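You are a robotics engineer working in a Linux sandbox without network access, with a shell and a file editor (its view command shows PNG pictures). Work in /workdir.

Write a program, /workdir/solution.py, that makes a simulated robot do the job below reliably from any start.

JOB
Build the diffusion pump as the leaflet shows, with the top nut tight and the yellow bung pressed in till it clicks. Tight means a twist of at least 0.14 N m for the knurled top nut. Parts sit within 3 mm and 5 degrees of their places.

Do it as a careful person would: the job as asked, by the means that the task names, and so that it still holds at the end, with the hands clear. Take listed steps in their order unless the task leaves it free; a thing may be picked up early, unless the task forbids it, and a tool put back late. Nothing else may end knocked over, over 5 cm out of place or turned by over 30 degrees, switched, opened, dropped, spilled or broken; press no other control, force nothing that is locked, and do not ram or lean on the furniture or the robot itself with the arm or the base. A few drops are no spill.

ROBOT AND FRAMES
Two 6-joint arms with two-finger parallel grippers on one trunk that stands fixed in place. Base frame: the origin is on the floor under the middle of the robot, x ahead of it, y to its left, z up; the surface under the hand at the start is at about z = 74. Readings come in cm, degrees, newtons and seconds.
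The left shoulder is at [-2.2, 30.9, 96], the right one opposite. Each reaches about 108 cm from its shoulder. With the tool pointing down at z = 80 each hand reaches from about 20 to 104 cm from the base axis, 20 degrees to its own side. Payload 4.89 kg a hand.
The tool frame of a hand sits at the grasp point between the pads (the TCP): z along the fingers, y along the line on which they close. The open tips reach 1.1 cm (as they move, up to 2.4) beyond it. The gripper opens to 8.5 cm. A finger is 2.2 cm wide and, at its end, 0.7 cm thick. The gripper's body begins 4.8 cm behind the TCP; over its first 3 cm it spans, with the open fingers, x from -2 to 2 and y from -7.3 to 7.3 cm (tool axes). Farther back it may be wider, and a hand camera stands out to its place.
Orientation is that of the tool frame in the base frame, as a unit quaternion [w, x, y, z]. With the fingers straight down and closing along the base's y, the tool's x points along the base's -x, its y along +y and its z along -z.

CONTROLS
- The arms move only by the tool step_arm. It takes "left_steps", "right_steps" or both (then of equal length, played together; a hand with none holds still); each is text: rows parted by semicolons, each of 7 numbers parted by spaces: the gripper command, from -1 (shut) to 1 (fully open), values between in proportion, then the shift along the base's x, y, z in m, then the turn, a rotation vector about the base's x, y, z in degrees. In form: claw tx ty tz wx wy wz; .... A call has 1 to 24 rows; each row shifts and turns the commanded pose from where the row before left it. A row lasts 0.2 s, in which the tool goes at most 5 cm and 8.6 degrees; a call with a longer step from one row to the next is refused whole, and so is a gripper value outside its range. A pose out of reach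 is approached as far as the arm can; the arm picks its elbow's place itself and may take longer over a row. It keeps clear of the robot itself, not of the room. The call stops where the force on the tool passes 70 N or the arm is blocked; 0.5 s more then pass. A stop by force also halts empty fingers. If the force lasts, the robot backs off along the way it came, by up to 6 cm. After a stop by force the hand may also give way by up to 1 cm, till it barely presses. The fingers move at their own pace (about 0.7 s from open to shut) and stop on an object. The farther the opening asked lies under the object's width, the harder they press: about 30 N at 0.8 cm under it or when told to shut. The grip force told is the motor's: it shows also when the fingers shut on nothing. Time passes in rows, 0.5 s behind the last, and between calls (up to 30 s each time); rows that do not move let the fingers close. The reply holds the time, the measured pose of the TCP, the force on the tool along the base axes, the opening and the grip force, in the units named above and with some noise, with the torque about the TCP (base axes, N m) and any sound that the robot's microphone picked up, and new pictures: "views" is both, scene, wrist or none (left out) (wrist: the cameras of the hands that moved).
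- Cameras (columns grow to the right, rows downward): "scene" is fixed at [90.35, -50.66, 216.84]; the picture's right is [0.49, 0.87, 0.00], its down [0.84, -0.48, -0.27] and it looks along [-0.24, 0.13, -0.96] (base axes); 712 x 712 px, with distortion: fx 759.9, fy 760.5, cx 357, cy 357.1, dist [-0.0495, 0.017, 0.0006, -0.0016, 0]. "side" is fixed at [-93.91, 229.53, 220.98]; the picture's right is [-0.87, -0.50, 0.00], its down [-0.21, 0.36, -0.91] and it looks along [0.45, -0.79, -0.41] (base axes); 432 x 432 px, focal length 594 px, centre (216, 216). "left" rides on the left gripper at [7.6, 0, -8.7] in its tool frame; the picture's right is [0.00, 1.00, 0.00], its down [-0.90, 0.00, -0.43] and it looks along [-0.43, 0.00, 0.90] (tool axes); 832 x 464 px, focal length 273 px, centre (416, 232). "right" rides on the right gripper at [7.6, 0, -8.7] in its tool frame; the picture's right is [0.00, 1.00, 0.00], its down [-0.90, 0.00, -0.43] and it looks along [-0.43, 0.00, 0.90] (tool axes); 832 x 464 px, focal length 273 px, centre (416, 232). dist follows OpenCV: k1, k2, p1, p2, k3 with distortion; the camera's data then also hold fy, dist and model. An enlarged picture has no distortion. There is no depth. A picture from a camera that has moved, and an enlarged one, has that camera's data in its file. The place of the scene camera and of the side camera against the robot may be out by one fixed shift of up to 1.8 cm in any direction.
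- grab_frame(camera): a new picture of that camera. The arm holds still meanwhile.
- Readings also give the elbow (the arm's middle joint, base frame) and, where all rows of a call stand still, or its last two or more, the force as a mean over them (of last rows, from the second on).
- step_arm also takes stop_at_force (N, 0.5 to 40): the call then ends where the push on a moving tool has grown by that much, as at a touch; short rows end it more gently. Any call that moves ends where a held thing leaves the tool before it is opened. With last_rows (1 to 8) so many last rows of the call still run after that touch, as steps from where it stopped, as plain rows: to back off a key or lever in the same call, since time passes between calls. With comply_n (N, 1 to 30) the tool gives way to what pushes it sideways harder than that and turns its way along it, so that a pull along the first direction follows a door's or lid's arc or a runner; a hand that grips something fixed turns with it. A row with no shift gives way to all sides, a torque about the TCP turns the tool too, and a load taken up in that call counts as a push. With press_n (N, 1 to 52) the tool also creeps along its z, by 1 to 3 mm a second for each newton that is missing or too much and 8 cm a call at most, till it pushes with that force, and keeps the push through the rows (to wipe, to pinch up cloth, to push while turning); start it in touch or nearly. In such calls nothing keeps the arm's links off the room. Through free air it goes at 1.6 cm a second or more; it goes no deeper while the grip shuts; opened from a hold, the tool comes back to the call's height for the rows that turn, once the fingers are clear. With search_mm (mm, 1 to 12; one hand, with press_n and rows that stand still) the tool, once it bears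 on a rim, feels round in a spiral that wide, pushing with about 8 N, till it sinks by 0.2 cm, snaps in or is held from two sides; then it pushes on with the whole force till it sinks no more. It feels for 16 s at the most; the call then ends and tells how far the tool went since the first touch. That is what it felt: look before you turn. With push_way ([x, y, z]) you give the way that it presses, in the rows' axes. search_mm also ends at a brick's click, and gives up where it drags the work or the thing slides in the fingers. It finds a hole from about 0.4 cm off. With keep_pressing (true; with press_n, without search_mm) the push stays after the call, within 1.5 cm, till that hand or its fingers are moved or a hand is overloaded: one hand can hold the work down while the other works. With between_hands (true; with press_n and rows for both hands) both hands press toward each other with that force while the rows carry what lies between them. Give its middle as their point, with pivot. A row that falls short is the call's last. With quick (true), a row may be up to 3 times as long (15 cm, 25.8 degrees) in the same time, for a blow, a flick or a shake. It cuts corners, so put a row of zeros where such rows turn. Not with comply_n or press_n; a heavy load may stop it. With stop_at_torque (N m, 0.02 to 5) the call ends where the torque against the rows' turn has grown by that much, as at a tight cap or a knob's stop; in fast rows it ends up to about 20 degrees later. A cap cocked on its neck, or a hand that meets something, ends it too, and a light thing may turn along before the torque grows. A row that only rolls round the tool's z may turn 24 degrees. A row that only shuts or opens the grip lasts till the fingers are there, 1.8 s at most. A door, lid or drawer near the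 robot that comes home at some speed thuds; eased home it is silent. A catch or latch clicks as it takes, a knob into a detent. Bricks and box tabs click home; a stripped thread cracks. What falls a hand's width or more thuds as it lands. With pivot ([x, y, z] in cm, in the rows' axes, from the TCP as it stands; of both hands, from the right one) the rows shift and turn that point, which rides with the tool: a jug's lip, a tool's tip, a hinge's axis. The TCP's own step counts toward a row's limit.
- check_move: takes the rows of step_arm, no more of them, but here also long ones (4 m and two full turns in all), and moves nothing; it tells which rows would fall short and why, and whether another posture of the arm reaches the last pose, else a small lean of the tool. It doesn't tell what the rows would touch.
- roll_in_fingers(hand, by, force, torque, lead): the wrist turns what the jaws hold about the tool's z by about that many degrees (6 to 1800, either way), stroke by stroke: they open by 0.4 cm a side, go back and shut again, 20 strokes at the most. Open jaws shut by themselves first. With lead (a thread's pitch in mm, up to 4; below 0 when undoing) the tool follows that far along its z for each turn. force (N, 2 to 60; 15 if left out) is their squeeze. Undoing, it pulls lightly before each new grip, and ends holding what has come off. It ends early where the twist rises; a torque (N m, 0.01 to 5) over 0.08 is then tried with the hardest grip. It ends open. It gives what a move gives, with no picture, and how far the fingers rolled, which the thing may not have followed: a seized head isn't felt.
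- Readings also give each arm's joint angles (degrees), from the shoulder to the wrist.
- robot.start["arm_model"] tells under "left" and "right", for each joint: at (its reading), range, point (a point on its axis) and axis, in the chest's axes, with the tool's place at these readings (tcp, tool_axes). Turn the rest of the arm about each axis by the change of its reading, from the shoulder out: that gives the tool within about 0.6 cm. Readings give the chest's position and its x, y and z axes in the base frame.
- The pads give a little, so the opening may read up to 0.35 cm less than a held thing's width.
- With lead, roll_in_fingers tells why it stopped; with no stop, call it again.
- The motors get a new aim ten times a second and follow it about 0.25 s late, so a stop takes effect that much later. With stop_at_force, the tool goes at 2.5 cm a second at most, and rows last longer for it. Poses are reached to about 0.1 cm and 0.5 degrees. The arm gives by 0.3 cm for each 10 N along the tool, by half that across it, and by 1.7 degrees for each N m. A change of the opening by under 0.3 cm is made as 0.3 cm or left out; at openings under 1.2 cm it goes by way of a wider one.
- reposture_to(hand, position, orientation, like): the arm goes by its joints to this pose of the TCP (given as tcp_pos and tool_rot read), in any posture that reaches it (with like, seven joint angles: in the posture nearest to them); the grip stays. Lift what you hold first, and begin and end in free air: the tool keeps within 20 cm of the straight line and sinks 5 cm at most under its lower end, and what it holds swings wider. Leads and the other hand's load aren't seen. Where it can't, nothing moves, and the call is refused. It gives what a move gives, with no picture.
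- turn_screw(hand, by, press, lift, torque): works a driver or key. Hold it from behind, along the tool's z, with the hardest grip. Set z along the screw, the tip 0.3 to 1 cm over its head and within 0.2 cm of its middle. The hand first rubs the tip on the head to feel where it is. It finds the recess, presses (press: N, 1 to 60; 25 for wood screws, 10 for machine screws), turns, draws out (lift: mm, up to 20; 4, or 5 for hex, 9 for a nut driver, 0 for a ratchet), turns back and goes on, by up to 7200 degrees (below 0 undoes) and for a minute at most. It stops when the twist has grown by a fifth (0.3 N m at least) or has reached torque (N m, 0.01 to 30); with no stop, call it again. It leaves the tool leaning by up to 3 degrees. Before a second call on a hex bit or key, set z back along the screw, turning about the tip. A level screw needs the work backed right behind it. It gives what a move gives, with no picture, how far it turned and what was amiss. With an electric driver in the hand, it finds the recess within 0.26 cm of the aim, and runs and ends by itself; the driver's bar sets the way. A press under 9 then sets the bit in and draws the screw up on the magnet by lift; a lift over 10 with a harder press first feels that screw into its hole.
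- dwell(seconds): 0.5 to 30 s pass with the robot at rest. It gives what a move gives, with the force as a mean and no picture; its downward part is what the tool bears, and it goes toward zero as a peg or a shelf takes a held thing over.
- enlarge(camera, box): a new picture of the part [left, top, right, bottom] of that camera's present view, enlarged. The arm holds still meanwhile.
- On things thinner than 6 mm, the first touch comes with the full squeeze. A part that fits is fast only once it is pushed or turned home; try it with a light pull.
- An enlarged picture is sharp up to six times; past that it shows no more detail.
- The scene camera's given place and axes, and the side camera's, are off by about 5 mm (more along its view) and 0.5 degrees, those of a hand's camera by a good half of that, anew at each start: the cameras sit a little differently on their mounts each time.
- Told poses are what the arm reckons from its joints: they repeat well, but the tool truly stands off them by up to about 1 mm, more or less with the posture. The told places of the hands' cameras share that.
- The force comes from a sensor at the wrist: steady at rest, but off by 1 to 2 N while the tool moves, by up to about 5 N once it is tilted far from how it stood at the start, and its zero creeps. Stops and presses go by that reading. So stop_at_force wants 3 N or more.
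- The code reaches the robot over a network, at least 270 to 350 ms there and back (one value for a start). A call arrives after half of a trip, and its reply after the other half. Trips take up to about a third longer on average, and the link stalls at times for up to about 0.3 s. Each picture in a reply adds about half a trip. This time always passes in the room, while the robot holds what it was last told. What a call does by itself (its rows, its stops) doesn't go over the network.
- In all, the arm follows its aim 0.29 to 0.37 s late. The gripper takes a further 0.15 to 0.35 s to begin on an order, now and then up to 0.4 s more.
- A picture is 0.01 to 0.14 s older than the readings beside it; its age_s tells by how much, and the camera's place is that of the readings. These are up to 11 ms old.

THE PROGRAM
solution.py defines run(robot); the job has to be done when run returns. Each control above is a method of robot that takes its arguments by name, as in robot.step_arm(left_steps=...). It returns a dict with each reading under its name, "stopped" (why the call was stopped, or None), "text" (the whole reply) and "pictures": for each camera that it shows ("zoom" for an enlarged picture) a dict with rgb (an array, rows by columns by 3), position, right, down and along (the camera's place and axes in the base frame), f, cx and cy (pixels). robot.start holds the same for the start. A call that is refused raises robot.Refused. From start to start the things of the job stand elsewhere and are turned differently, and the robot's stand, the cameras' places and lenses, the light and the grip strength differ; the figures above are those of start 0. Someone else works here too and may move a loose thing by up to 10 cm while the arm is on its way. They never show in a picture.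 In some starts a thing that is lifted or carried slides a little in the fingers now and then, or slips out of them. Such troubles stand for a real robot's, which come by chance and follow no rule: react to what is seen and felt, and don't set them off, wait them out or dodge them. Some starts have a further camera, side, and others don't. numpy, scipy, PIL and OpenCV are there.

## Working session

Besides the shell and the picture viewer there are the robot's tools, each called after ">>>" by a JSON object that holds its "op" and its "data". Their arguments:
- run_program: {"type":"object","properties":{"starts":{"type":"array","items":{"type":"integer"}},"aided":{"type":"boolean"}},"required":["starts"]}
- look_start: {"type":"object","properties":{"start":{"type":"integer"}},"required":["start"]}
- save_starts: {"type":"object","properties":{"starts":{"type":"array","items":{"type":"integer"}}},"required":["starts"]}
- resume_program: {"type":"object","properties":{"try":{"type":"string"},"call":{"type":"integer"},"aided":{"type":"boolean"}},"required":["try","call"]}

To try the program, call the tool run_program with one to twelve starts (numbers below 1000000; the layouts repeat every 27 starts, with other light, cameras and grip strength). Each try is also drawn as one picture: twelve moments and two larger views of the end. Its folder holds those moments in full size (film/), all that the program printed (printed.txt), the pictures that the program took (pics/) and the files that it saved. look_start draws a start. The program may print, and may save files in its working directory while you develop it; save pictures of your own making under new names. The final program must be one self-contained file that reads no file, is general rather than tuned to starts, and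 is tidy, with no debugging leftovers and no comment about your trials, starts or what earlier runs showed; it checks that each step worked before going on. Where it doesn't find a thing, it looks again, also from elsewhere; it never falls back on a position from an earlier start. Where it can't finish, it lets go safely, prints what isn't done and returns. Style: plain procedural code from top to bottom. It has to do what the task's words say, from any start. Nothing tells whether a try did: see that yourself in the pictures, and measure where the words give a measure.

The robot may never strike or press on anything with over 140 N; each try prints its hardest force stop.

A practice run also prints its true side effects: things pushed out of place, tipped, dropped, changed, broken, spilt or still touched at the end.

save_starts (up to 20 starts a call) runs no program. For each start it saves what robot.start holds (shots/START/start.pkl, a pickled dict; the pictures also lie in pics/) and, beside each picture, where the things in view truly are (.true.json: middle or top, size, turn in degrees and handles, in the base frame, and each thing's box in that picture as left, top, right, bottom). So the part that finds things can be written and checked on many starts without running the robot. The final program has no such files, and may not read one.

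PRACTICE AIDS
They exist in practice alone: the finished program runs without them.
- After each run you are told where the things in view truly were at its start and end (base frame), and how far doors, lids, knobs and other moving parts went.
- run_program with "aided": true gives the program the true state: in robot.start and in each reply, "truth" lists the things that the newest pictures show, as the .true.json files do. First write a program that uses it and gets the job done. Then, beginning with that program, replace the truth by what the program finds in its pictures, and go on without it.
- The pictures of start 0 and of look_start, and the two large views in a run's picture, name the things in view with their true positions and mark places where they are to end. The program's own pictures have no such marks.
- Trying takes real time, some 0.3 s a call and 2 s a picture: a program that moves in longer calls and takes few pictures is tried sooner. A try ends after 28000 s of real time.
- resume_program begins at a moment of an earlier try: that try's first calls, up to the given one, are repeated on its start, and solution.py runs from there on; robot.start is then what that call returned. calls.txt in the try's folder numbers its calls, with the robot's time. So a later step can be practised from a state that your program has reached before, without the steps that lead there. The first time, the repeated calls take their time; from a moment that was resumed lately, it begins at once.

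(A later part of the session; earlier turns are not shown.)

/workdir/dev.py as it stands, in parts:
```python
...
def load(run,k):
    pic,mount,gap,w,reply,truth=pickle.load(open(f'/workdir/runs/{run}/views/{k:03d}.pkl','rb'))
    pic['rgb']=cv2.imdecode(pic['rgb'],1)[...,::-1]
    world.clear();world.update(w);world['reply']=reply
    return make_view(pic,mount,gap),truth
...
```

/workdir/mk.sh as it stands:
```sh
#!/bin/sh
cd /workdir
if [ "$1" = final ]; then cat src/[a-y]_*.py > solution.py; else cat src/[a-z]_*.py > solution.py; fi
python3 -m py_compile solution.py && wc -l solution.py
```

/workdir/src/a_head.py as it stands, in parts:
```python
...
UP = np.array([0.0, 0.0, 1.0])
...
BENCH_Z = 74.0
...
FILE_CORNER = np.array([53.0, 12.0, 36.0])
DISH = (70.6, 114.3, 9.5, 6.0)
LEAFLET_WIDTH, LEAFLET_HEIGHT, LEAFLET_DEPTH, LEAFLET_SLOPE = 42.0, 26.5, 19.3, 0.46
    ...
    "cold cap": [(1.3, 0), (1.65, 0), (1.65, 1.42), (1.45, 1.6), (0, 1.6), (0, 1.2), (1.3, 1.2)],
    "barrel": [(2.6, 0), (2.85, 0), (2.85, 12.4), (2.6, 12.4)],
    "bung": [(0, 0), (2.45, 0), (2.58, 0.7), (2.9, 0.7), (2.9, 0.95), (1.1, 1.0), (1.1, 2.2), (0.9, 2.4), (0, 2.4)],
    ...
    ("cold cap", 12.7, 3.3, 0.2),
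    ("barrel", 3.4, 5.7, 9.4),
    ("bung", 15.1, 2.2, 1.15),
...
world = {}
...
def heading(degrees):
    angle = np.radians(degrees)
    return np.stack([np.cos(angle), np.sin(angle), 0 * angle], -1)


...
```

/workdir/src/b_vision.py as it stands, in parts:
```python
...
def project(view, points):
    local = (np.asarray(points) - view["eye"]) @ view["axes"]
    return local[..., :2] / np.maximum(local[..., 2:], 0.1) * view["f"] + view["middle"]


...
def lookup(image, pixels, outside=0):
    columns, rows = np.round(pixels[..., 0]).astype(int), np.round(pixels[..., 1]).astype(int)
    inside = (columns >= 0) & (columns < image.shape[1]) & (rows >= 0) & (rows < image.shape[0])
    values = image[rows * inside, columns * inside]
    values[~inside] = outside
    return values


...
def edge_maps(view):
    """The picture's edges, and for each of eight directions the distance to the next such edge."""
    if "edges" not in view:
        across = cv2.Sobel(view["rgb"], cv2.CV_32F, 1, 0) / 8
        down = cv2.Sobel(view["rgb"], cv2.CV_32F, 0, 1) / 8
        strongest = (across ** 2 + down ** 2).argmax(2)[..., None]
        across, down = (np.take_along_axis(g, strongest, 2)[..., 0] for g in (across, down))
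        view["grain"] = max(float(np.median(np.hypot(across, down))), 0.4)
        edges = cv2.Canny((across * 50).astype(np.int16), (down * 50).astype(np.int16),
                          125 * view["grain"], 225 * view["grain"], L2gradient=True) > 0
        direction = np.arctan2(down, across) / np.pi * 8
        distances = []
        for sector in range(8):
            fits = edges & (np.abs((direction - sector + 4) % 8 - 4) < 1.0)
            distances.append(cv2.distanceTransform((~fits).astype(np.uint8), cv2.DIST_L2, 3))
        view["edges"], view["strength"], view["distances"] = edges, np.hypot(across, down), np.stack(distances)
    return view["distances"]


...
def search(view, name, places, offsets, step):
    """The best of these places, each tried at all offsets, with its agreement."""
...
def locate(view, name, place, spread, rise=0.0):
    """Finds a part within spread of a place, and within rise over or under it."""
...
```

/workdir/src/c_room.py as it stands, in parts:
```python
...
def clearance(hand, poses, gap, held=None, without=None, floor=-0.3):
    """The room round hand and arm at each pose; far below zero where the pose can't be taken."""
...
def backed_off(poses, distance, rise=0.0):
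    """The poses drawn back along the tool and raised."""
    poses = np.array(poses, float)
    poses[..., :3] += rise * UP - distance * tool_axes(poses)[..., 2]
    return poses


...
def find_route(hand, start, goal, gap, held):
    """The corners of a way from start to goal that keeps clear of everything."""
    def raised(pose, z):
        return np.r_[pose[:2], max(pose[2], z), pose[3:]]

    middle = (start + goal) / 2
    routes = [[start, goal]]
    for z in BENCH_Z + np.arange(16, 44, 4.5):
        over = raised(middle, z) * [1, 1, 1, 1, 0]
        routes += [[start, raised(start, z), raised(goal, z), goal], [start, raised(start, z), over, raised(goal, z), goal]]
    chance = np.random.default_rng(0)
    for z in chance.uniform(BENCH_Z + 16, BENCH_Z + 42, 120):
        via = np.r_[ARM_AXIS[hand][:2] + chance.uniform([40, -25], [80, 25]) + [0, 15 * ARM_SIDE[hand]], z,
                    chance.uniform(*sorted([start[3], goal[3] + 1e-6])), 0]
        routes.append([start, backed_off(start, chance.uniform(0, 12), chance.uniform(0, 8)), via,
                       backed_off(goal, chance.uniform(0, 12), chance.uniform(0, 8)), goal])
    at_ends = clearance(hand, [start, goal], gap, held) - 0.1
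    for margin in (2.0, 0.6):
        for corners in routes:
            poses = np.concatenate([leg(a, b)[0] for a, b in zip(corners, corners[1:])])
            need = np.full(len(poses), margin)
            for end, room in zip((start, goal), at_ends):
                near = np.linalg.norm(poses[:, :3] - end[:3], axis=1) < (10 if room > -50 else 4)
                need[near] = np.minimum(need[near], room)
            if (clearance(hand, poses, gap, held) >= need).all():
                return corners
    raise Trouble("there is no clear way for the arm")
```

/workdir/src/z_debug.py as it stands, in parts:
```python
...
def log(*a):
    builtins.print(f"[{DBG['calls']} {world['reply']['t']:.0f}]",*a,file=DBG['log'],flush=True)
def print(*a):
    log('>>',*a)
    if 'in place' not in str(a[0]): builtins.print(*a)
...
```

View /workdir/v/a.png

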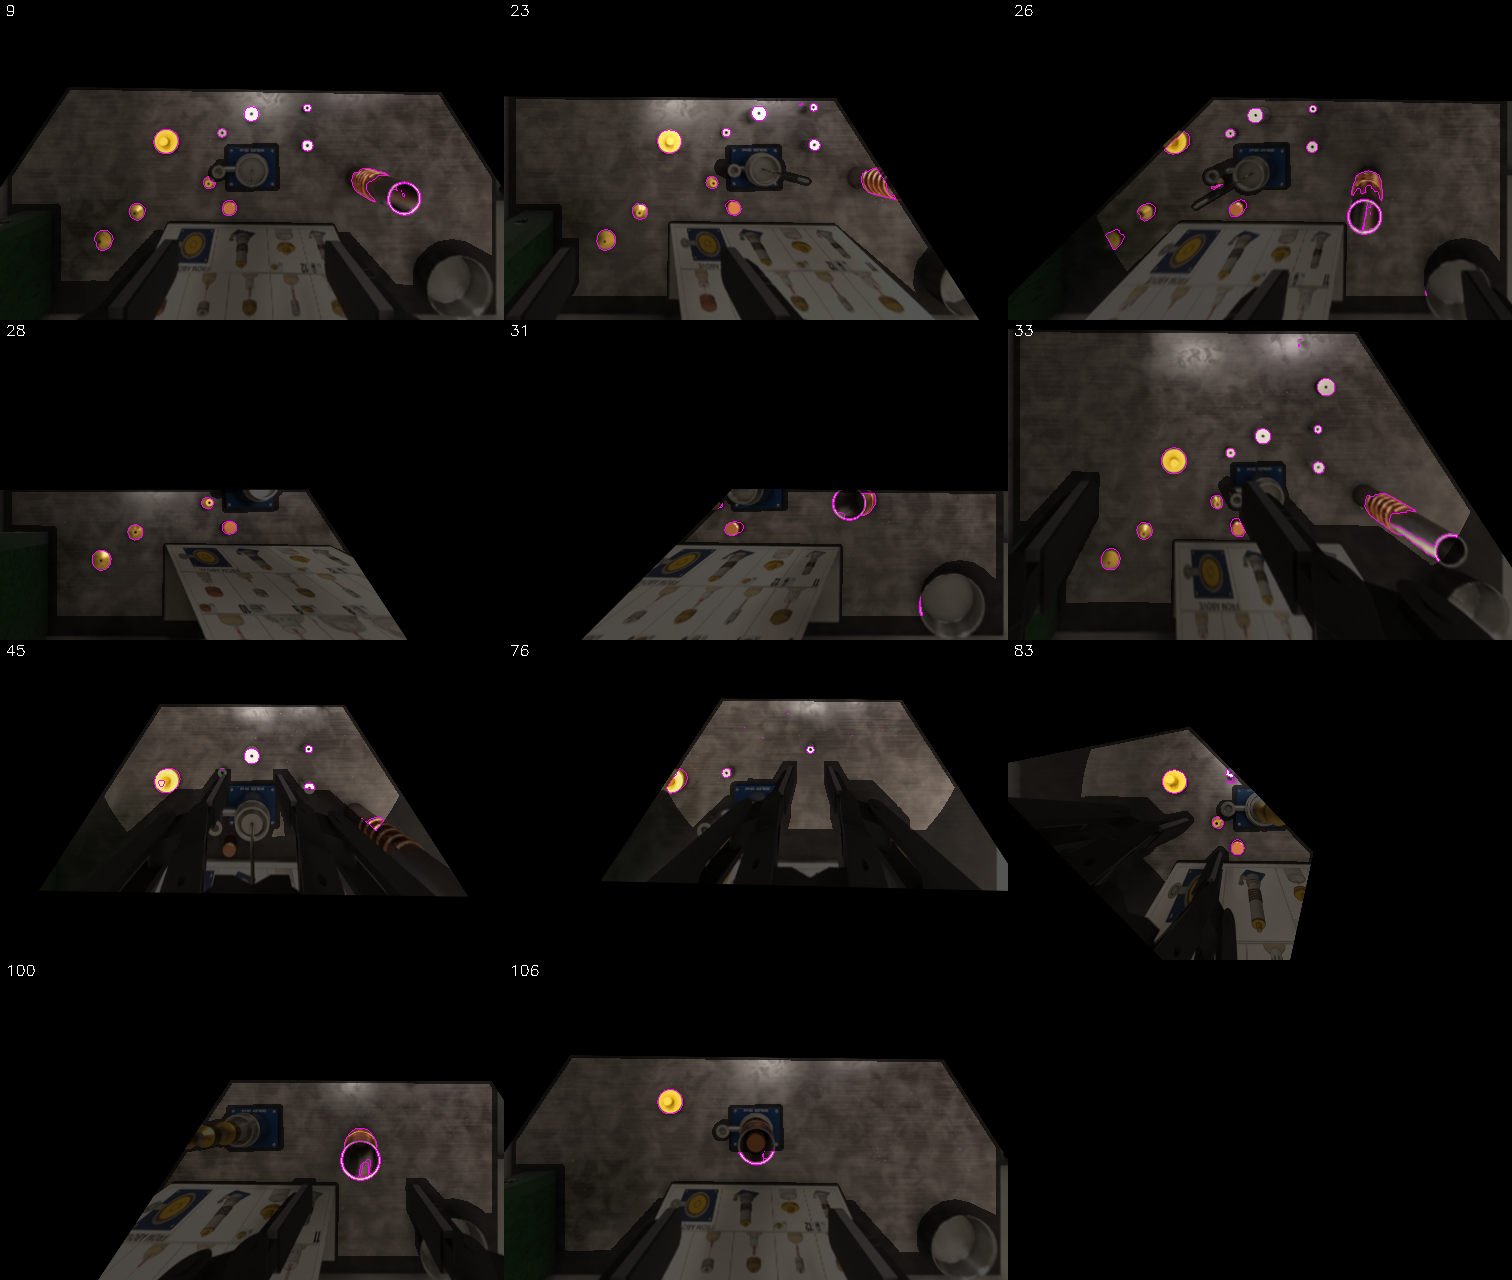

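```bash
cd /workdir && sed -i 's/DISH = (70.6, 114.3, 9.5, 6.0)/DISH = (69.2, 111.3, 8.5, 4.8)/' src/a_head.py; ./mk.sh
cat > ev.py <<'E'
import sys,glob,re
for d in sorted(glob.glob(f'/workdir/runs/{sys.argv[1]}_start*'),key=lambda d:int(d.split('start')[-1])):
    L=open(d+'/log.txt').read().split('\n');print('==',d.split('/')[-1],L[-2][:12],'false zooms',sum(' None v' in l for l in L))
    lo={}
    for l in L:
        m=re.search(r'recognise \w+ \[.*?\] (.+?) v\d+ .+?:([\d.]+)(?: .+?:([\d.]+))?',l)
        if m and m[1]!='None': lo['rec']=min(lo.get('rec',9),float(m[2]));lo['margin']=min(lo.get('margin',9),round(float(m[2])-float(m[3] or 0),2))
        m=re.search(r'seat .+? (-?[\d.]+|None) ([\d.]+) v',l)
        if m: lo['seat']=min(lo.get('seat',9),float(m[2]));lo['dz']=max(lo.get('dz',0),abs(float(m[1])) if m[1]!='None' else 9)
        m=re.search(r'held .+? \[(.*?)\] tilt (-?[\d.]+)',l)
        if m:
            v=[float(x) for x in m[1].split()]
            if max(map(abs,v))>.3 or abs(float(m[2]))>2: print(l[:210])
        if ('>>' in l and 'in place' not in l) or 'truth moved' in l or ('heard' in l and 'snap' not in l) or ('step_arm' in l and 'FORCE' not in l and 'snap' not in l): print(l[:210])
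    print('  ',lo,'snap',sum('snap' in l for l in L),'torque',sum('rose to the torque' in l for l in L))
E
```

```text
1317 solution.py
```

>>> {"op": "run_program", "data": {"starts": [1,3,6,7,8,10], "aided": true}}

```text
start 1: the program ran to its end; ended at 731 s after 291 calls; force stops 0; side effects: none; picture: runs/010_start1/film.png
truly, at the start (base frame, cm): splash plate middle [77.9, -2.3, 74.4], turned 65.0 degrees; large chimney middle [50.8, -27.1, 75.2], turned 12.0 degrees; large jet skirt middle [63.7, -45.9, 74.7], turned -16.0 degrees; medium chimney middle [68.3, -6.7, 75.1], turned 163.0 degrees; medium jet skirt middle [79.7, -48.8, 74.7], turned -47.0 degrees; small chimney middle [62.6, -2.9, 75.0], turned 103.0 degrees; small jet skirt middle [65.5, -54.1, 74.7], turned -63.0 degrees; copper cold cap middle [81.2, -69.4, 74.8], turned -46.0 degrees; pump barrel middle [67.5, -17.6, 80.2], turned -167.0 degrees; knurled top nut middle [52.9, -45.1, 74.6], turned 170.0 degrees; inlet bung middle [80.7, -37.6, 75.2], turned 142.0 degrees
truly, at the end (base frame, cm): splash plate middle [71.6, -31.0, 77.8], turned 68.0 degrees; large chimney middle [71.6, -31.0, 79.5], turned 8.0 degrees; large jet skirt middle [71.6, -31.0, 80.5], turned -14.0 degrees; medium chimney middle [71.7, -31.0, 82.4], turned 145.0 degrees; medium jet skirt middle [71.7, -31.0, 83.3], turned -47.0 degrees; small chimney middle [71.7, -31.0, 85.1], turned 105.0 degrees; small jet skirt middle [71.6, -31.0, 85.9], turned -63.0 degrees; copper cold cap middle [71.6, -31.0, 87.5], turned -46.0 degrees; pump barrel middle [71.6, -30.9, 83.6], turned -167.0 degrees; knurled top nut middle [71.6, -31.0, 87.3], turned 129.0 degrees; inlet bung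 middle [71.6, -30.9, 90.3], turned 134.0 degrees; cap middle [11.7, -64.5, 92.7], turned -171.0 degrees
barrel: caught 0.89 cm too high
built 11 t 730.4 views 72 real 337

start 3: the program ran to its end; ended at 931 s after 407 calls; force stops 0; side effects: none; picture: runs/010_start3/film.png
truly, at the start (base frame, cm): splash plate middle [76.6, 8.9, 74.4], turned -168.0 degrees; large chimney middle [80.1, -13.9, 75.2], turned -26.0 degrees; large jet skirt middle [85.2, -35.9, 74.7], turned 144.0 degrees; medium chimney middle [66.9, -19.5, 75.1], turned -105.0 degrees; medium jet skirt middle [72.6, -59.0, 74.7], turned -168.0 degrees; small chimney middle [69.4, -7.2, 75.0], turned 28.0 degrees; small jet skirt middle [71.6, -66.5, 74.7], turned 177.0 degrees; copper cold cap middle [86.8, -69.8, 74.8], turned -90.0 degrees; pump barrel middle [65.2, -39.9, 80.2], turned 121.0 degrees; knurled top nut middle [86.4, -43.3, 74.6], turned -19.0 degrees; inlet bung middle [63.3, -55.5, 75.2], turned -96.0 degrees; cap middle [16.7, -64.5, 92.7], turned -171.0 degrees; lab bottle middle [16.7, -64.5, 86.6], turned -171.0 degrees
truly, at the end (base frame, cm): splash plate middle [76.6, -30.9, 77.8], turned -169.0 degrees; large chimney middle [76.6, -31.0, 79.5], turned 1.0 degrees; large jet skirt middle [76.6, -31.0, 80.5], turned 138.0 degrees; medium chimney middle [76.6, -31.0, 82.4], turned -106.0 degrees; medium jet skirt middle [76.6, -31.0, 83.3], turned -175.0 degrees; small chimney middle [76.7, -31.0, 85.1], turned 29.0 degrees; small jet skirt middle [76.6, -30.9, 85.9], turned 175.0 degrees; copper cold cap middle [76.6, -31.0, 87.5], turned -90.0 degrees; pump barrel middle [76.5, -31.0, 83.6], turned 124.0 degrees; knurled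 top nut middle [76.6, -31.0, 87.3], turned -59.0 degrees; inlet bung middle [63.3, -55.5, 75.2], turned -96.0 degrees; cap middle [16.7, -64.5, 92.7], turned -171.0 degrees
splash plate: the fingers shut to 0.0 cm, which is not its width
barrel: caught 0.71 cm too high
barrel: it is not seen in its place
barrel: it is nowhere to be seen
Stopped: the barrel could not be fitted. Not done: barrel, bung.
built 9 t 931.0 views 146 real 401

start 6: the program ran to its end; ended at 754 s after 310 calls; force stops 0; side effects: none; picture: runs/010_start6/film.png
truly, at the start (base frame, cm): splash plate middle [48.2, -15.7, 74.4], turned 131.0 degrees; large chimney middle [61.3, 5.4, 75.2], turned -90.0 degrees; large jet skirt middle [46.0, -54.2, 74.7], turned -143.0 degrees; medium chimney middle [73.3, -42.1, 75.1], turned 99.0 degrees; medium jet skirt middle [76.0, -53.1, 74.7], turned -34.0 degrees; small chimney middle [56.8, -43.2, 75.0], turned 24.0 degrees; small jet skirt middle [92.4, -54.8, 74.7], turned 83.0 degrees; copper cold cap middle [68.3, -42.9, 74.8], turned -2.0 degrees; pump barrel middle [55.0, -24.6, 80.2], turned -8.0 degrees; knurled top nut middle [80.8, -58.9, 74.6], turned 1.0 degrees; inlet bung middle [63.8, -54.0, 75.2], turned -8.0 degrees
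truly, at the end (base frame, cm): splash plate middle [66.6, -31.0, 77.8], turned 140.0 degrees; large chimney middle [66.6, -31.0, 79.5], turned -90.0 degrees; large jet skirt middle [66.6, -31.0, 80.5], turned -141.0 degrees; medium chimney middle [66.7, -31.0, 82.4], turned 100.0 degrees; medium jet skirt middle [66.7, -31.0, 83.3], turned -35.0 degrees; small chimney middle [66.6, -31.0, 85.1], turned 25.0 degrees; copper cold cap middle [66.6, -31.0, 87.5], turned 51.0 degrees; pump barrel middle [66.7, -30.9, 83.6], turned -8.0 degrees; knurled top nut middle [66.6, -31.0, 87.3], turned -45.0 degrees; inlet bung middle [66.7, -30.9, 90.3], turned -8.0 degrees
built 11 t 754.0 views 82 real 340

start 7: the program ran to its end; ended at 806 s after 309 calls; force stops 0; side effects: none; picture: runs/010_start7/film.png
truly, at the start (base frame, cm): splash plate middle [63.3, -13.5, 74.4], turned 99.0 degrees; large chimney middle [87.2, -31.3, 75.2], turned 74.0 degrees; large jet skirt middle [100.3, -62.7, 74.7], turned -104.0 degrees; medium chimney middle [79.8, -17.5, 75.1], turned -80.0 degrees; medium jet skirt middle [59.8, -60.1, 74.7], turned -76.0 degrees; small chimney middle [75.3, 0.2, 75.0], turned 5.0 degrees; small jet skirt middle [84.8, -51.7, 74.7], turned 48.0 degrees; copper cold cap middle [73.1, -48.8, 74.8], turned 132.0 degrees; pump barrel middle [63.1, 5.0, 80.2], turned -105.0 degrees; knurled top nut middle [78.8, -54.2, 74.6], turned 53.0 degrees; inlet bung middle [71.4, -18.7, 75.2], turned -151.0 degrees; cap middle [16.7, -64.5, 92.7], turned -171.0 degrees; lab bottle middle [16.7, -64.5, 86.6], turned -171.0 degrees
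truly, at the end (base frame, cm): splash plate middle [76.6, -30.9, 77.8], turned 103.0 degrees; large chimney middle [76.7, -31.0, 79.5], turned 100.0 degrees; large jet skirt middle [76.7, -31.0, 80.5], turned -129.0 degrees; medium chimney middle [76.7, -31.0, 82.4], turned -79.0 degrees; medium jet skirt middle [76.6, -31.0, 83.3], turned -84.0 degrees; small chimney middle [76.6, -31.0, 85.1], turned -1.0 degrees; small jet skirt middle [76.6, -31.0, 85.9], turned 47.0 degrees; copper cold cap middle [76.6, -30.9, 87.5], turned 131.0 degrees; pump barrel middle [76.6, -31.0, 83.6], turned -105.0 degrees; knurled top nut middle [76.6, -31.0, 87.3], turned 14.0 degrees; inlet bung middle [76.6, -31.0, 90.3], turned -151.0 degrees; cap middle [16.7, -64.5, 92.7], turned -171.0 degrees
built 11 t 806.1 views 75 real 346

start 8: the program ran to its end; ended at 933 s after 380 calls; force stops 0; side effects: none; picture: runs/010_start8/film.png
truly, at the start (base frame, cm): splash plate middle [89.0, 6.2, 74.4], turned -78.0 degrees; large chimney middle [67.1, 1.1, 75.2], turned -54.0 degrees; large jet skirt middle [75.5, -42.9, 74.7], turned -13.0 degrees; medium chimney middle [80.5, -5.2, 75.1], turned -98.0 degrees; medium jet skirt middle [74.9, -70.8, 74.7], turned -25.0 degrees; small chimney middle [93.7, -19.0, 75.0], turned 47.0 degrees; small jet skirt middle [75.5, -17.9, 74.7], turned 111.0 degrees; copper cold cap middle [89.3, -52.0, 74.8], turned 77.0 degrees; pump barrel middle [82.8, -16.8, 80.2], turned -179.0 degrees; knurled top nut middle [104.2, -56.4, 74.6], turned 32.0 degrees; inlet bung middle [93.9, -69.2, 75.2], turned -81.0 degrees; cap middle [26.7, -64.5, 92.7], turned -171.0 degrees; lab bottle middle [26.7, -64.5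, 86.6], turned -171.0 degrees
truly, at the end (base frame, cm): splash plate middle [86.6, -31.0, 77.8], turned -135.0 degrees; large chimney middle [86.6, -30.9, 79.5], turned -55.0 degrees; large jet skirt middle [86.6, -31.0, 80.5], turned -18.0 degrees; medium chimney middle [86.6, -31.0, 82.4], turned -98.0 degrees; medium jet skirt middle [86.6, -31.0, 83.3], turned 73.0 degrees; small chimney middle [86.6, -31.0, 85.1], turned 46.0 degrees; small jet skirt middle [86.6, -31.0, 85.9], turned 111.0 degrees; copper cold cap middle [86.6, -31.0, 87.5], turned 78.0 degrees; pump barrel middle [86.6, -31.0, 83.6], turned -178.0 degrees; inlet bung middle [86.6, -31.0, 90.3], turned -74.0 degrees; cap middle [26.7, -64.5, 92.7], turned -171.0 degrees; lab bottle middle [26.7, -64.5, 86.6], turned -171.0 degrees
built 11 t 932.6 views 86 real 402

start 10: the program ran to its end; ended at 172 s after 89 calls; force stops 0; side effects: dp large skirt is still touched; picture: runs/010_start10/film.png
truly, at the start (base frame, cm): splash plate middle [60.0, -9.6, 74.4], turned 77.0 degrees; large chimney middle [85.0, -1.4, 75.2], turned -34.0 degrees; large jet skirt middle [79.5, -73.2, 74.7], turned 120.0 degrees; medium chimney middle [84.9, -12.4, 75.1], turned -157.0 degrees; medium jet skirt middle [61.1, -31.6, 74.7], turned -146.0 degrees; small chimney middle [65.3, -23.6, 75.0], turned 96.0 degrees; small jet skirt middle [71.4, -15.9, 74.7], turned 78.0 degrees; copper cold cap middle [65.0, -46.6, 74.8], turned -155.0 degrees; pump barrel middle [96.3, 1.6, 80.2], turned -132.0 degrees; knurled top nut middle [75.1, -64.8, 74.6], turned 76.0 degrees; inlet bung middle [97.3, -63.2, 75.2], turned 7.0 degrees; cap middle [16.7, -64.5, 92.7],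 turned -171.0 degrees; lab bottle middle [16.7, -64.5, 86.6], turned -171.0 degrees
truly, at the end (base frame, cm): splash plate middle [76.6, -31.0, 77.8], turned 79.0 degrees; large chimney middle [76.7, -31.0, 79.5], turned -40.0 degrees; large jet skirt middle [79.5, -73.1, 86.2], turned 119.0 degrees; medium chimney middle [84.9, -12.4, 75.1], turned -157.0 degrees; medium jet skirt middle [61.1, -31.6, 74.7], turned -146.0 degrees; small chimney middle [65.3, -23.6, 75.0], turned 96.0 degrees; small jet skirt middle [71.4, -15.9, 74.7], turned 78.0 degrees; copper cold cap middle [65.0, -46.6, 74.8], turned -155.0 degrees; pump barrel middle [96.3, 1.6, 80.2], turned -132.0 degrees; knurled top nut middle [75.1, -64.8, 74.6], turned 76.0 degrees; inlet bung middle [97.3, -63.2, 75.2], turned 7.0 degrees; box file middle [100.6, -86.0, 92.0], turned -90.0 degrees; diffusion pump leaflet middle [96.0, -37.1, 87.3], turned -91.0 degrees
large skirt: there is no clear way for the arm
large skirt: there is no clear way for the arm
large skirt: there is no clear way for the arm
large skirt: there is no clear way for the arm
large skirt: there is no clear way for the arm
large skirt: there is no clear way for the arm
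large skirt: there is no clear way for the arm
large skirt: there is no clear way for the arm
Stopped: the large skirt could not be fitted. Not done: large skirt, medium chimney, medium skirt, small chimney, small skirt, top nut, cold cap, barrel, bung.
The hands could not be withdrawn: there is no clear way for the arm.
built 2 t 171.6 views 35 real 94
```

```bash
cd /workdir && python3 ev.py 010; for s in 1 3 6 7 8; do grep -E 'held barrel|lowered barrel|seat barrel|seat bung|lowered bung|snap|^.{0,14}boiler' runs/010_start$s/log.txt | cut -c1-200; done; tail -12 runs/010_start10/log.txt | head -4
```

```text
== 010_start1 [289 725] >> false zooms 2
[257 660] >> barrel: caught 0.89 cm too high
   {'rec': 0.65, 'margin': 0.29, 'seat': 0.54, 'dz': 0.25} snap 1 torque 1
== 010_start3 [405 923] >> false zooms 42
[39 68] >> splash plate: the fingers shut to 0.0 cm, which is not its width
[143 270]   held medium skirt [-0.25  0.04  0.2 ] tilt -15.1 v47 medium skirt:0.72 medium skirt:0.83 medium skirt:0.82 mid [ 78.78 -49.2   85.96] TRUE [78.8, -49.2, 85.9] 0 gap 3.72
[203 391]   held small skirt [-0.28  0.02  0.2 ] tilt -14.9 v59 small skirt:0.79 small skirt:0.87 small skirt:0.87 mid [ 78.91 -48.89  85.87] TRUE [78.9, -48.9, 85.9] 0 gap 3.0
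[293 727] >> barrel: caught 0.71 cm too high
[295 730]   held barrel [-0.04  0.03  0.43] tilt -0.2 v76 barrel:0.46 barrel:0.64 barrel:0.85 mid [ 76.59 -30.99  97.02] TRUE [76.7, -31.0, 96.8] 0 gap 5.67
[303 749] >> barrel: it is not seen in its place
[405 923] >> barrel: it is nowhere to be seen
[405 923] >> Stopped: the barrel could not be fitted. Not done: barrel, bung.
   {'rec': 0.57, 'margin': 0.31, 'seat': 0.43, 'dz': 9} snap 0 torque 1
== 010_start6 [308 749] >> false zooms 7
[43 72]    truth moved barrel [55.0, -24.6, 80.2] [59.0, -18.7, 80.2] 0
[186 358]   held small skirt [ 0.71 -0.01  0.23] tilt 29.9 v58 small skirt:0.86 small skirt:0.87 small skirt:0.87 mid [ 56.07 -47.11  85.11] TRUE [56.1, -47.1, 85.1] 0 gap 2.88
   {'rec': 0.57, 'margin': 0.22, 'seat': 0.67, 'dz': 0.3} snap 1 torque 1
== 010_start7 [307 800] >> false zooms 4
[35 56]    truth moved bung [71.4, -18.7, 75.2] [72.7, -10.7, 75.2] 0
[88 176]   held large skirt [ 0.72 -0.1   0.26] tilt 29.8 v32 large skirt:0.84 large skirt:0.92 large skirt:0.91 mid [ 60.34 -43.63  85.  ] TRUE [60.6, -43.5, 84.9] 0 gap 4.52
[151 307]   held medium skirt [-0.68 -0.13  0.31] tilt -29.9 v47 medium skirt:0.75 medium skirt:0.86 medium skirt:0.86 mid [ 69.09 -38.86  85.01] TRUE [69.0, -38.8, 85.0] 0 gap 3.73
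   {'rec': 0.63, 'margin': 0.29, 'seat': 0.7, 'dz': 0.25} snap 1 torque 1
== 010_start8 [378 926] >> false zooms 4
[42 71]   held splash plate [0.4  0.02 0.13] tilt 14.4 v24 splash plate:0.65 splash plate:0.78 splash plate:0.77 mid [87.62 -5.45 85.69] TRUE [87.7, -5.5, 85.6] 0 gap 4.29
[151 302]   held medium skirt [-1.11 -0.    0.1 ] tilt -44.9 v45 medium skirt:0.76 medium skirt:0.85 medium skirt:0.84 mid [ 75.06 -41.65  83.61] TRUE [75.1, -41.7, 83.6] 0 gap 3.81
[191 388]   held small chimney [0.47 0.02 0.12] tilt 14.6 v53 small chimney:0.67 small chimney:0.82 small chimney:0.82 mid [ 73.53 -30.61  86.23] TRUE [73.5, -30.5, 86.1] 0 gap 1.71
[229 465]   held small skirt [0.35 0.04 0.18] tilt 15.1 v60 small skirt:0.88 small skirt:0.91 small skirt:0.91 mid [ 71.45 -25.41  85.99] TRUE [71.5, -25.4, 86.0] 0 gap 2.91
[271 549]   held top nut [0.72 0.02 0.32] tilt 30.1 v67 top nut:0.76 top nut:0.77 top nut:0.77 mid [ 78.11 -45.64  84.87] TRUE [78.2, -45.6, 84.9] 1 gap 2.07
[352 871]   held bung [ 0.61 -0.01  0.13] tilt 14.6 v82 bung:0.67 bung:0.79 bung:0.79 mid [ 87.62 -47.05  86.5 ] TRUE [87.7, -47.1, 86.4] 1 gap 2.16
   {'rec': 0.55, 'margin': 0.29, 'seat': 0.64, 'dz': 0.3} snap 1 torque 1
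== 010_start10 [89 172] >>  false zooms 3
[88 162] >> large skirt: there is no clear way for the arm
[88 162] >> large skirt: there is no clear way for the arm
[88 162] >> large skirt: there is no clear way for the arm
[88 162] >> large skirt: there is no clear way for the arm
[88 162] >> large skirt: there is no clear way for the arm
[88 162] >> large skirt: there is no clear way for the arm
[88 162] >> large skirt: there is no clear way for the arm
[88 162] >> large skirt: there is no clear way for the arm
[88 162] >> Stopped: the large skirt could not be fitted. Not done: large skirt, medium chimney, medium skirt, small chimney, small skirt, top nut, cold cap, barrel, bung.
[89 172] >> The hands could not be withdrawn: there is no clear way for the arm.
   {'rec': 0.71, 'margin': 0.26, 'seat': 0.65, 'dz': 0.1} snap 0 torque 0
[16 31] boiler [ 71.57 -30.95 -90.  ]
[254 649]   held barrel [ 0.03  0.05 -0.  ] tilt -0.1 v66 barrel:0.54 barrel:0.58 barrel:0.58 mid [ 71.56 -30.86  97.54] TRUE [71.7, -30.9, 97.5] 0 gap 5.72
[259 663]   held barrel [-0.1   0.06 -0.  ] tilt -0.1 v67 barrel:0.59 barrel:0.59 barrel:0.59 mid [ 71.69 -31.    97.49] TRUE [71.8, -31.0, 97.5] 0 gap 5.72
[263 677]   lowered barrel [ 71.62 -30.94  77.4 ] 77.4 [2.0, 0.8, -3.2]
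[267 683]   seat barrel 0.25 0.63 v68  TRUE [71.7, -31.0, 83.6] 0
[284 715]   lowered bung [ 71.59 -30.92  89.71] 89.7 [0.4, 0.1, 0.5]
[285 715]     step_arm None ['heard: snap'] [71.57, -30.94, 92.5] [-6.2, -0.2, 34.9] [-0.08, 0.27, 0.0] 2.2
[289 725]   seat bung 0.05 0.77 v72  TRUE [71.6, -30.9, 90.3] 0
[16 32] boiler [ 76.61 -30.92 -90.  ]
[289 714]   held barrel [-0.06  0.03 -0.02] tilt -0.1 v75 barrel:0.65 barrel:0.62 barrel:0.62 mid [ 76.66 -30.9   97.56] TRUE [76.7, -31.0, 97.5] 0 gap 5.71
[295 730]   held barrel [-0.04  0.03  0.43] tilt -0.2 v76 barrel:0.46 barrel:0.64 barrel:0.85 mid [ 76.59 -30.99  97.02] TRUE [76.7, -31.0, 96.8] 0 gap 5.67
[299 743]   lowered barrel [ 76.5  -30.92  77.66] 77.4 [-0.1, -0.4, -2.0]
[303 749]   seat barrel None 0.43 v77  TRUE [76.5, -31.0, 83.6] 0
[16 32] boiler [ 66.62 -30.99 -88.5 ]
[278 686]   held barrel [ 0.05 -0.06  0.01] tilt 0.2 v77 barrel:0.51 barrel:0.51 barrel:0.51 mid [ 66.65 -31.05  97.49] TRUE [66.7, -31.0, 97.5] 0 gap 5.72
[282 700]   lowered barrel [ 66.65 -30.96  77.42] 77.4 [-1.0, 0.0, -3.4]
[286 706]   seat barrel 0.3 0.67 v78  TRUE [66.7, -30.9, 83.6] 0
[303 739]   lowered bung [ 66.65 -30.97  89.69] 89.7 [0.2, -0.2, 1.9]
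[304 739]     step_arm None ['heard: snap'] [66.62, -30.94, 92.5] [-4.4, -1.0, 34.8] [0.07, 0.1, 0.1] 2.16
[308 749]   seat bung 0.05 0.76 v82  TRUE [66.7, -30.9, 90.3] 0
[16 33] boiler [ 76.57 -31.03 -90.  ]
[277 734]   held barrel [-0.04 -0.   -0.  ] tilt -0.5 v70 barrel:0.69 barrel:0.7 barrel:0.75 mid [ 76.58 -31.07  97.52] TRUE [76.7, -31.0, 97.5] 0 gap 5.78
[281 748]   lowered barrel [ 76.56 -30.98  77.4 ] 77.4 [-0.5, 0.2, -1.7]
[285 754]   seat barrel 0.25 0.7 v71  TRUE [76.6, -31.0, 83.6] 0
[302 790]   lowered bung [ 76.53 -31.01  89.72] 89.7 [0.7, -0.3, 2.3]
[303 790]     step_arm None ['heard: snap'] [76.6, -30.94, 92.36] [-3.8, -0.8, 32.1] [-0.05, 0.1, -0.03] 2.15
[307 800]   seat bung 0.05 0.82 v75  TRUE [76.6, -31.0, 90.3] 0
[16 32] boiler [ 86.57 -31.   -90.  ]
[332 826]   held barrel [ 0.05  0.   -0.  ] tilt 0.2 v78 barrel:0.68 barrel:0.67 barrel:0.74 mid [ 86.55 -30.91  97.53] TRUE [86.6, -30.9, 97.5] 0 gap 5.79
[336 840]   lowered barrel [ 86.57 -30.98  77.4 ] 77.4 [0.2, -0.2, -4.3]
[340 846]   seat barrel 0.3 0.65 v79  TRUE [86.7, -31.0, 83.6] 0
[373 917]   lowered bung [ 86.58 -31.    89.71] 89.7 [0.0, -0.3, 1.7]
[374 917]     step_arm None ['heard: snap'] [86.6, -31.02, 92.46] [-5.7, -1.1, 35.0] [0.05, 0.19, 0.05] 2.16
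[378 926]   seat bung 0.05 0.78 v86  TRUE [86.6, -31.0, 90.3] 0
[78 141] grip large skirt ('right', array([ 79.58, -73.27,  76.31,   0.  ,   0.  ]), 7.1)
[82 148]   recognise right [ 79.58 -73.27  74.75] large skirt v35 large skirt:0.83 small chimney:0.31 top nut:0.3 [ 79.42 -73.21  74.  ] TRUE [79.5, -73.2, 74.7] 0
[88 162] >> large skirt: there is no clear way for the arm
[88 162] >> large skirt: there is no clear way for the arm
```

```bash
cd /workdir && cat > t10.py <<'E'
from dev import *
v,T=load('010_start10',35)
print(world['bench'],world['leaflet'])
p=np.array([79.42,-73.21,76.31,0,0]);g=4.65
held=('large skirt',np.array([0,0,2.3]),np.array([0,0,-1.]));del world['loose']['large skirt']
for z in range(0,40,4):
    print(z,[round(float(clearance('right',p+[0,dy,z,0,0],g,held)),1) for dy in(0,3,6,10,15,20)],round(float(clearance('right',p+[0,0,z,0,0],g)),1))
# barrel radii
rs=np.arange(2.5,3.05,.02)
for run,k,z in(('010_start1',68,89.8),('010_start6',78,89.8),('010_start7',71,89.8),('010_start8',79,89.8),('010_start1',65,86.4),('010_start7',69,86.4),('010_start8',77,86.4)):
    v,T=load(run,k);edge_maps(v)
    pl=(np.r_[world['boiler'][:2],77.4],UP) if z>89 else world['loose']['barrel']
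    sc,pl=locate(v,'barrel',pl,.4)
    ring=heading(np.arange(0,360,2.));px=project(v,np.r_[pl[0][:2],z]+rs[:,None,None]*ring)
    S=(lookup(v['strength'],px)*lookup(v['open'],px)).mean(1)
    a=S[rs<2.76].argmax();b=np.where(rs>2.76,S,0).argmax();print(run,k,round(sc,2),rs[a].round(2),rs[b].round(2))
E
python3 t10.py
```

```text
[ 35.05 -93.95   0.3 ] [ 86.519 -36.979  -0.7  ]
0 [-99.0, -99.0, -99.0, -99.0, -99.0, -99.0] 3.6
4 [2.6, 2.5, 2.6, 2.5, 3.7, 4.8] 2.6
8 [1.6, 1.5, 1.6, 1.9, 2.8, 4.0] 1.6
12 [0.7, 0.6, 0.7, 1.2, 2.1, 3.4] 0.7
16 [-0.0, -0.1, 0.0, 0.6, 1.6, 2.9] -0.0
20 [-0.5, -0.6, -0.4, 0.2, 1.3, 2.6] -0.5
24 [-0.8, -0.9, -0.7, -0.0, 1.1, 2.5] -0.8
28 [-0.8, -1.0, -0.8, -0.1, 1.1, 2.4] -0.8
32 [-0.4, -0.8, -0.7, -0.1, 1.1, 2.4] -0.4
36 [0.6, -0.1, -0.3, 0.1, 1.2, 2.5] 0.6
010_start1 68 0.59 2.6 2.92
010_start6 78 0.58 2.62 2.94
010_start7 71 0.61 2.62 2.94
010_start8 79 0.61 2.62 2.96
010_start1 65 0.66 2.6 2.92
010_start7 69 0.63 2.62 2.94
010_start8 77 0.64 2.62 2.94
```

```bash
cd /workdir && python3 - <<'E'
p='src/a_head.py';s=open(p).read()
s=s.replace('"barrel": [(2.6, 0), (2.85, 0), (2.85, 12.4), (2.6, 12.4)]','"barrel": [(2.62, 0), (2.92, 0), (2.92, 12.4), (2.62, 12.4)]').replace('("barrel", 3.4, 5.7, 9.4)','("barrel", 3.4, 5.8, 9.4)')
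open(p,'w').write(s)
p='src/c_room.py';s=open(p).read()
s=s.replace('''    at_ends = clearance(hand, [start, goal], gap, held) - 0.1
    for margin in (2.0, 0.6):
''','''    at_ends = clearance(hand, [start, goal], gap, held)
    for margin, slack in ((2.0, 0.1), (0.7, 0.25), (0.1, 0.5)):
''').replace("need[near] = np.minimum(need[near], room)","need[near] = np.minimum(need[near], room - slack)")
s=s.replace("chance.uniform(BENCH_Z + 16, BENCH_Z + 42, 120)","chance.uniform(BENCH_Z + 12, BENCH_Z + 42, 120)")
s=s.replace('''        routes.append([start, backed_off(start, chance.uniform(0, 12), chance.uniform(0, 8)), via,
                       backed_off(goal, chance.uniform(0, 12), chance.uniform(0, 8)), goal])
''','''        leave, arrive = (backed_off(end, *np.maximum(chance.uniform(-10, 10, 2), 0)) for end in (start, goal))
        routes.append([start, leave, via, arrive, goal])
''')
open(p,'w').write(s)
E
./mk.sh; cat > t11.py <<'E'
from dev import *
v,T=load('010_start10',35)
held=('large skirt',np.array([0,0,2.3]),np.array([0,0,-1.]));del world['loose']['large skirt']
t=time.time();print(np.array(find_route('right',np.array([79.42,-73.21,87.8,0,0]),np.array([76.6,-31,93.1,0,0]),4.65,held)),time.time()-t)
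E
python3 t11.py
```

```text
1317 solution.py
[[ 79.42  -73.21   87.8     0.      0.   ]
 [ 79.42  -73.21   87.8     0.      0.   ]
 [ 82.505 -13.704 107.89    0.      0.   ]
 [ 76.6   -31.    100.477   0.      0.   ]
 [ 76.6   -31.     93.1     0.      0.   ]] 0.5901484489440918
```

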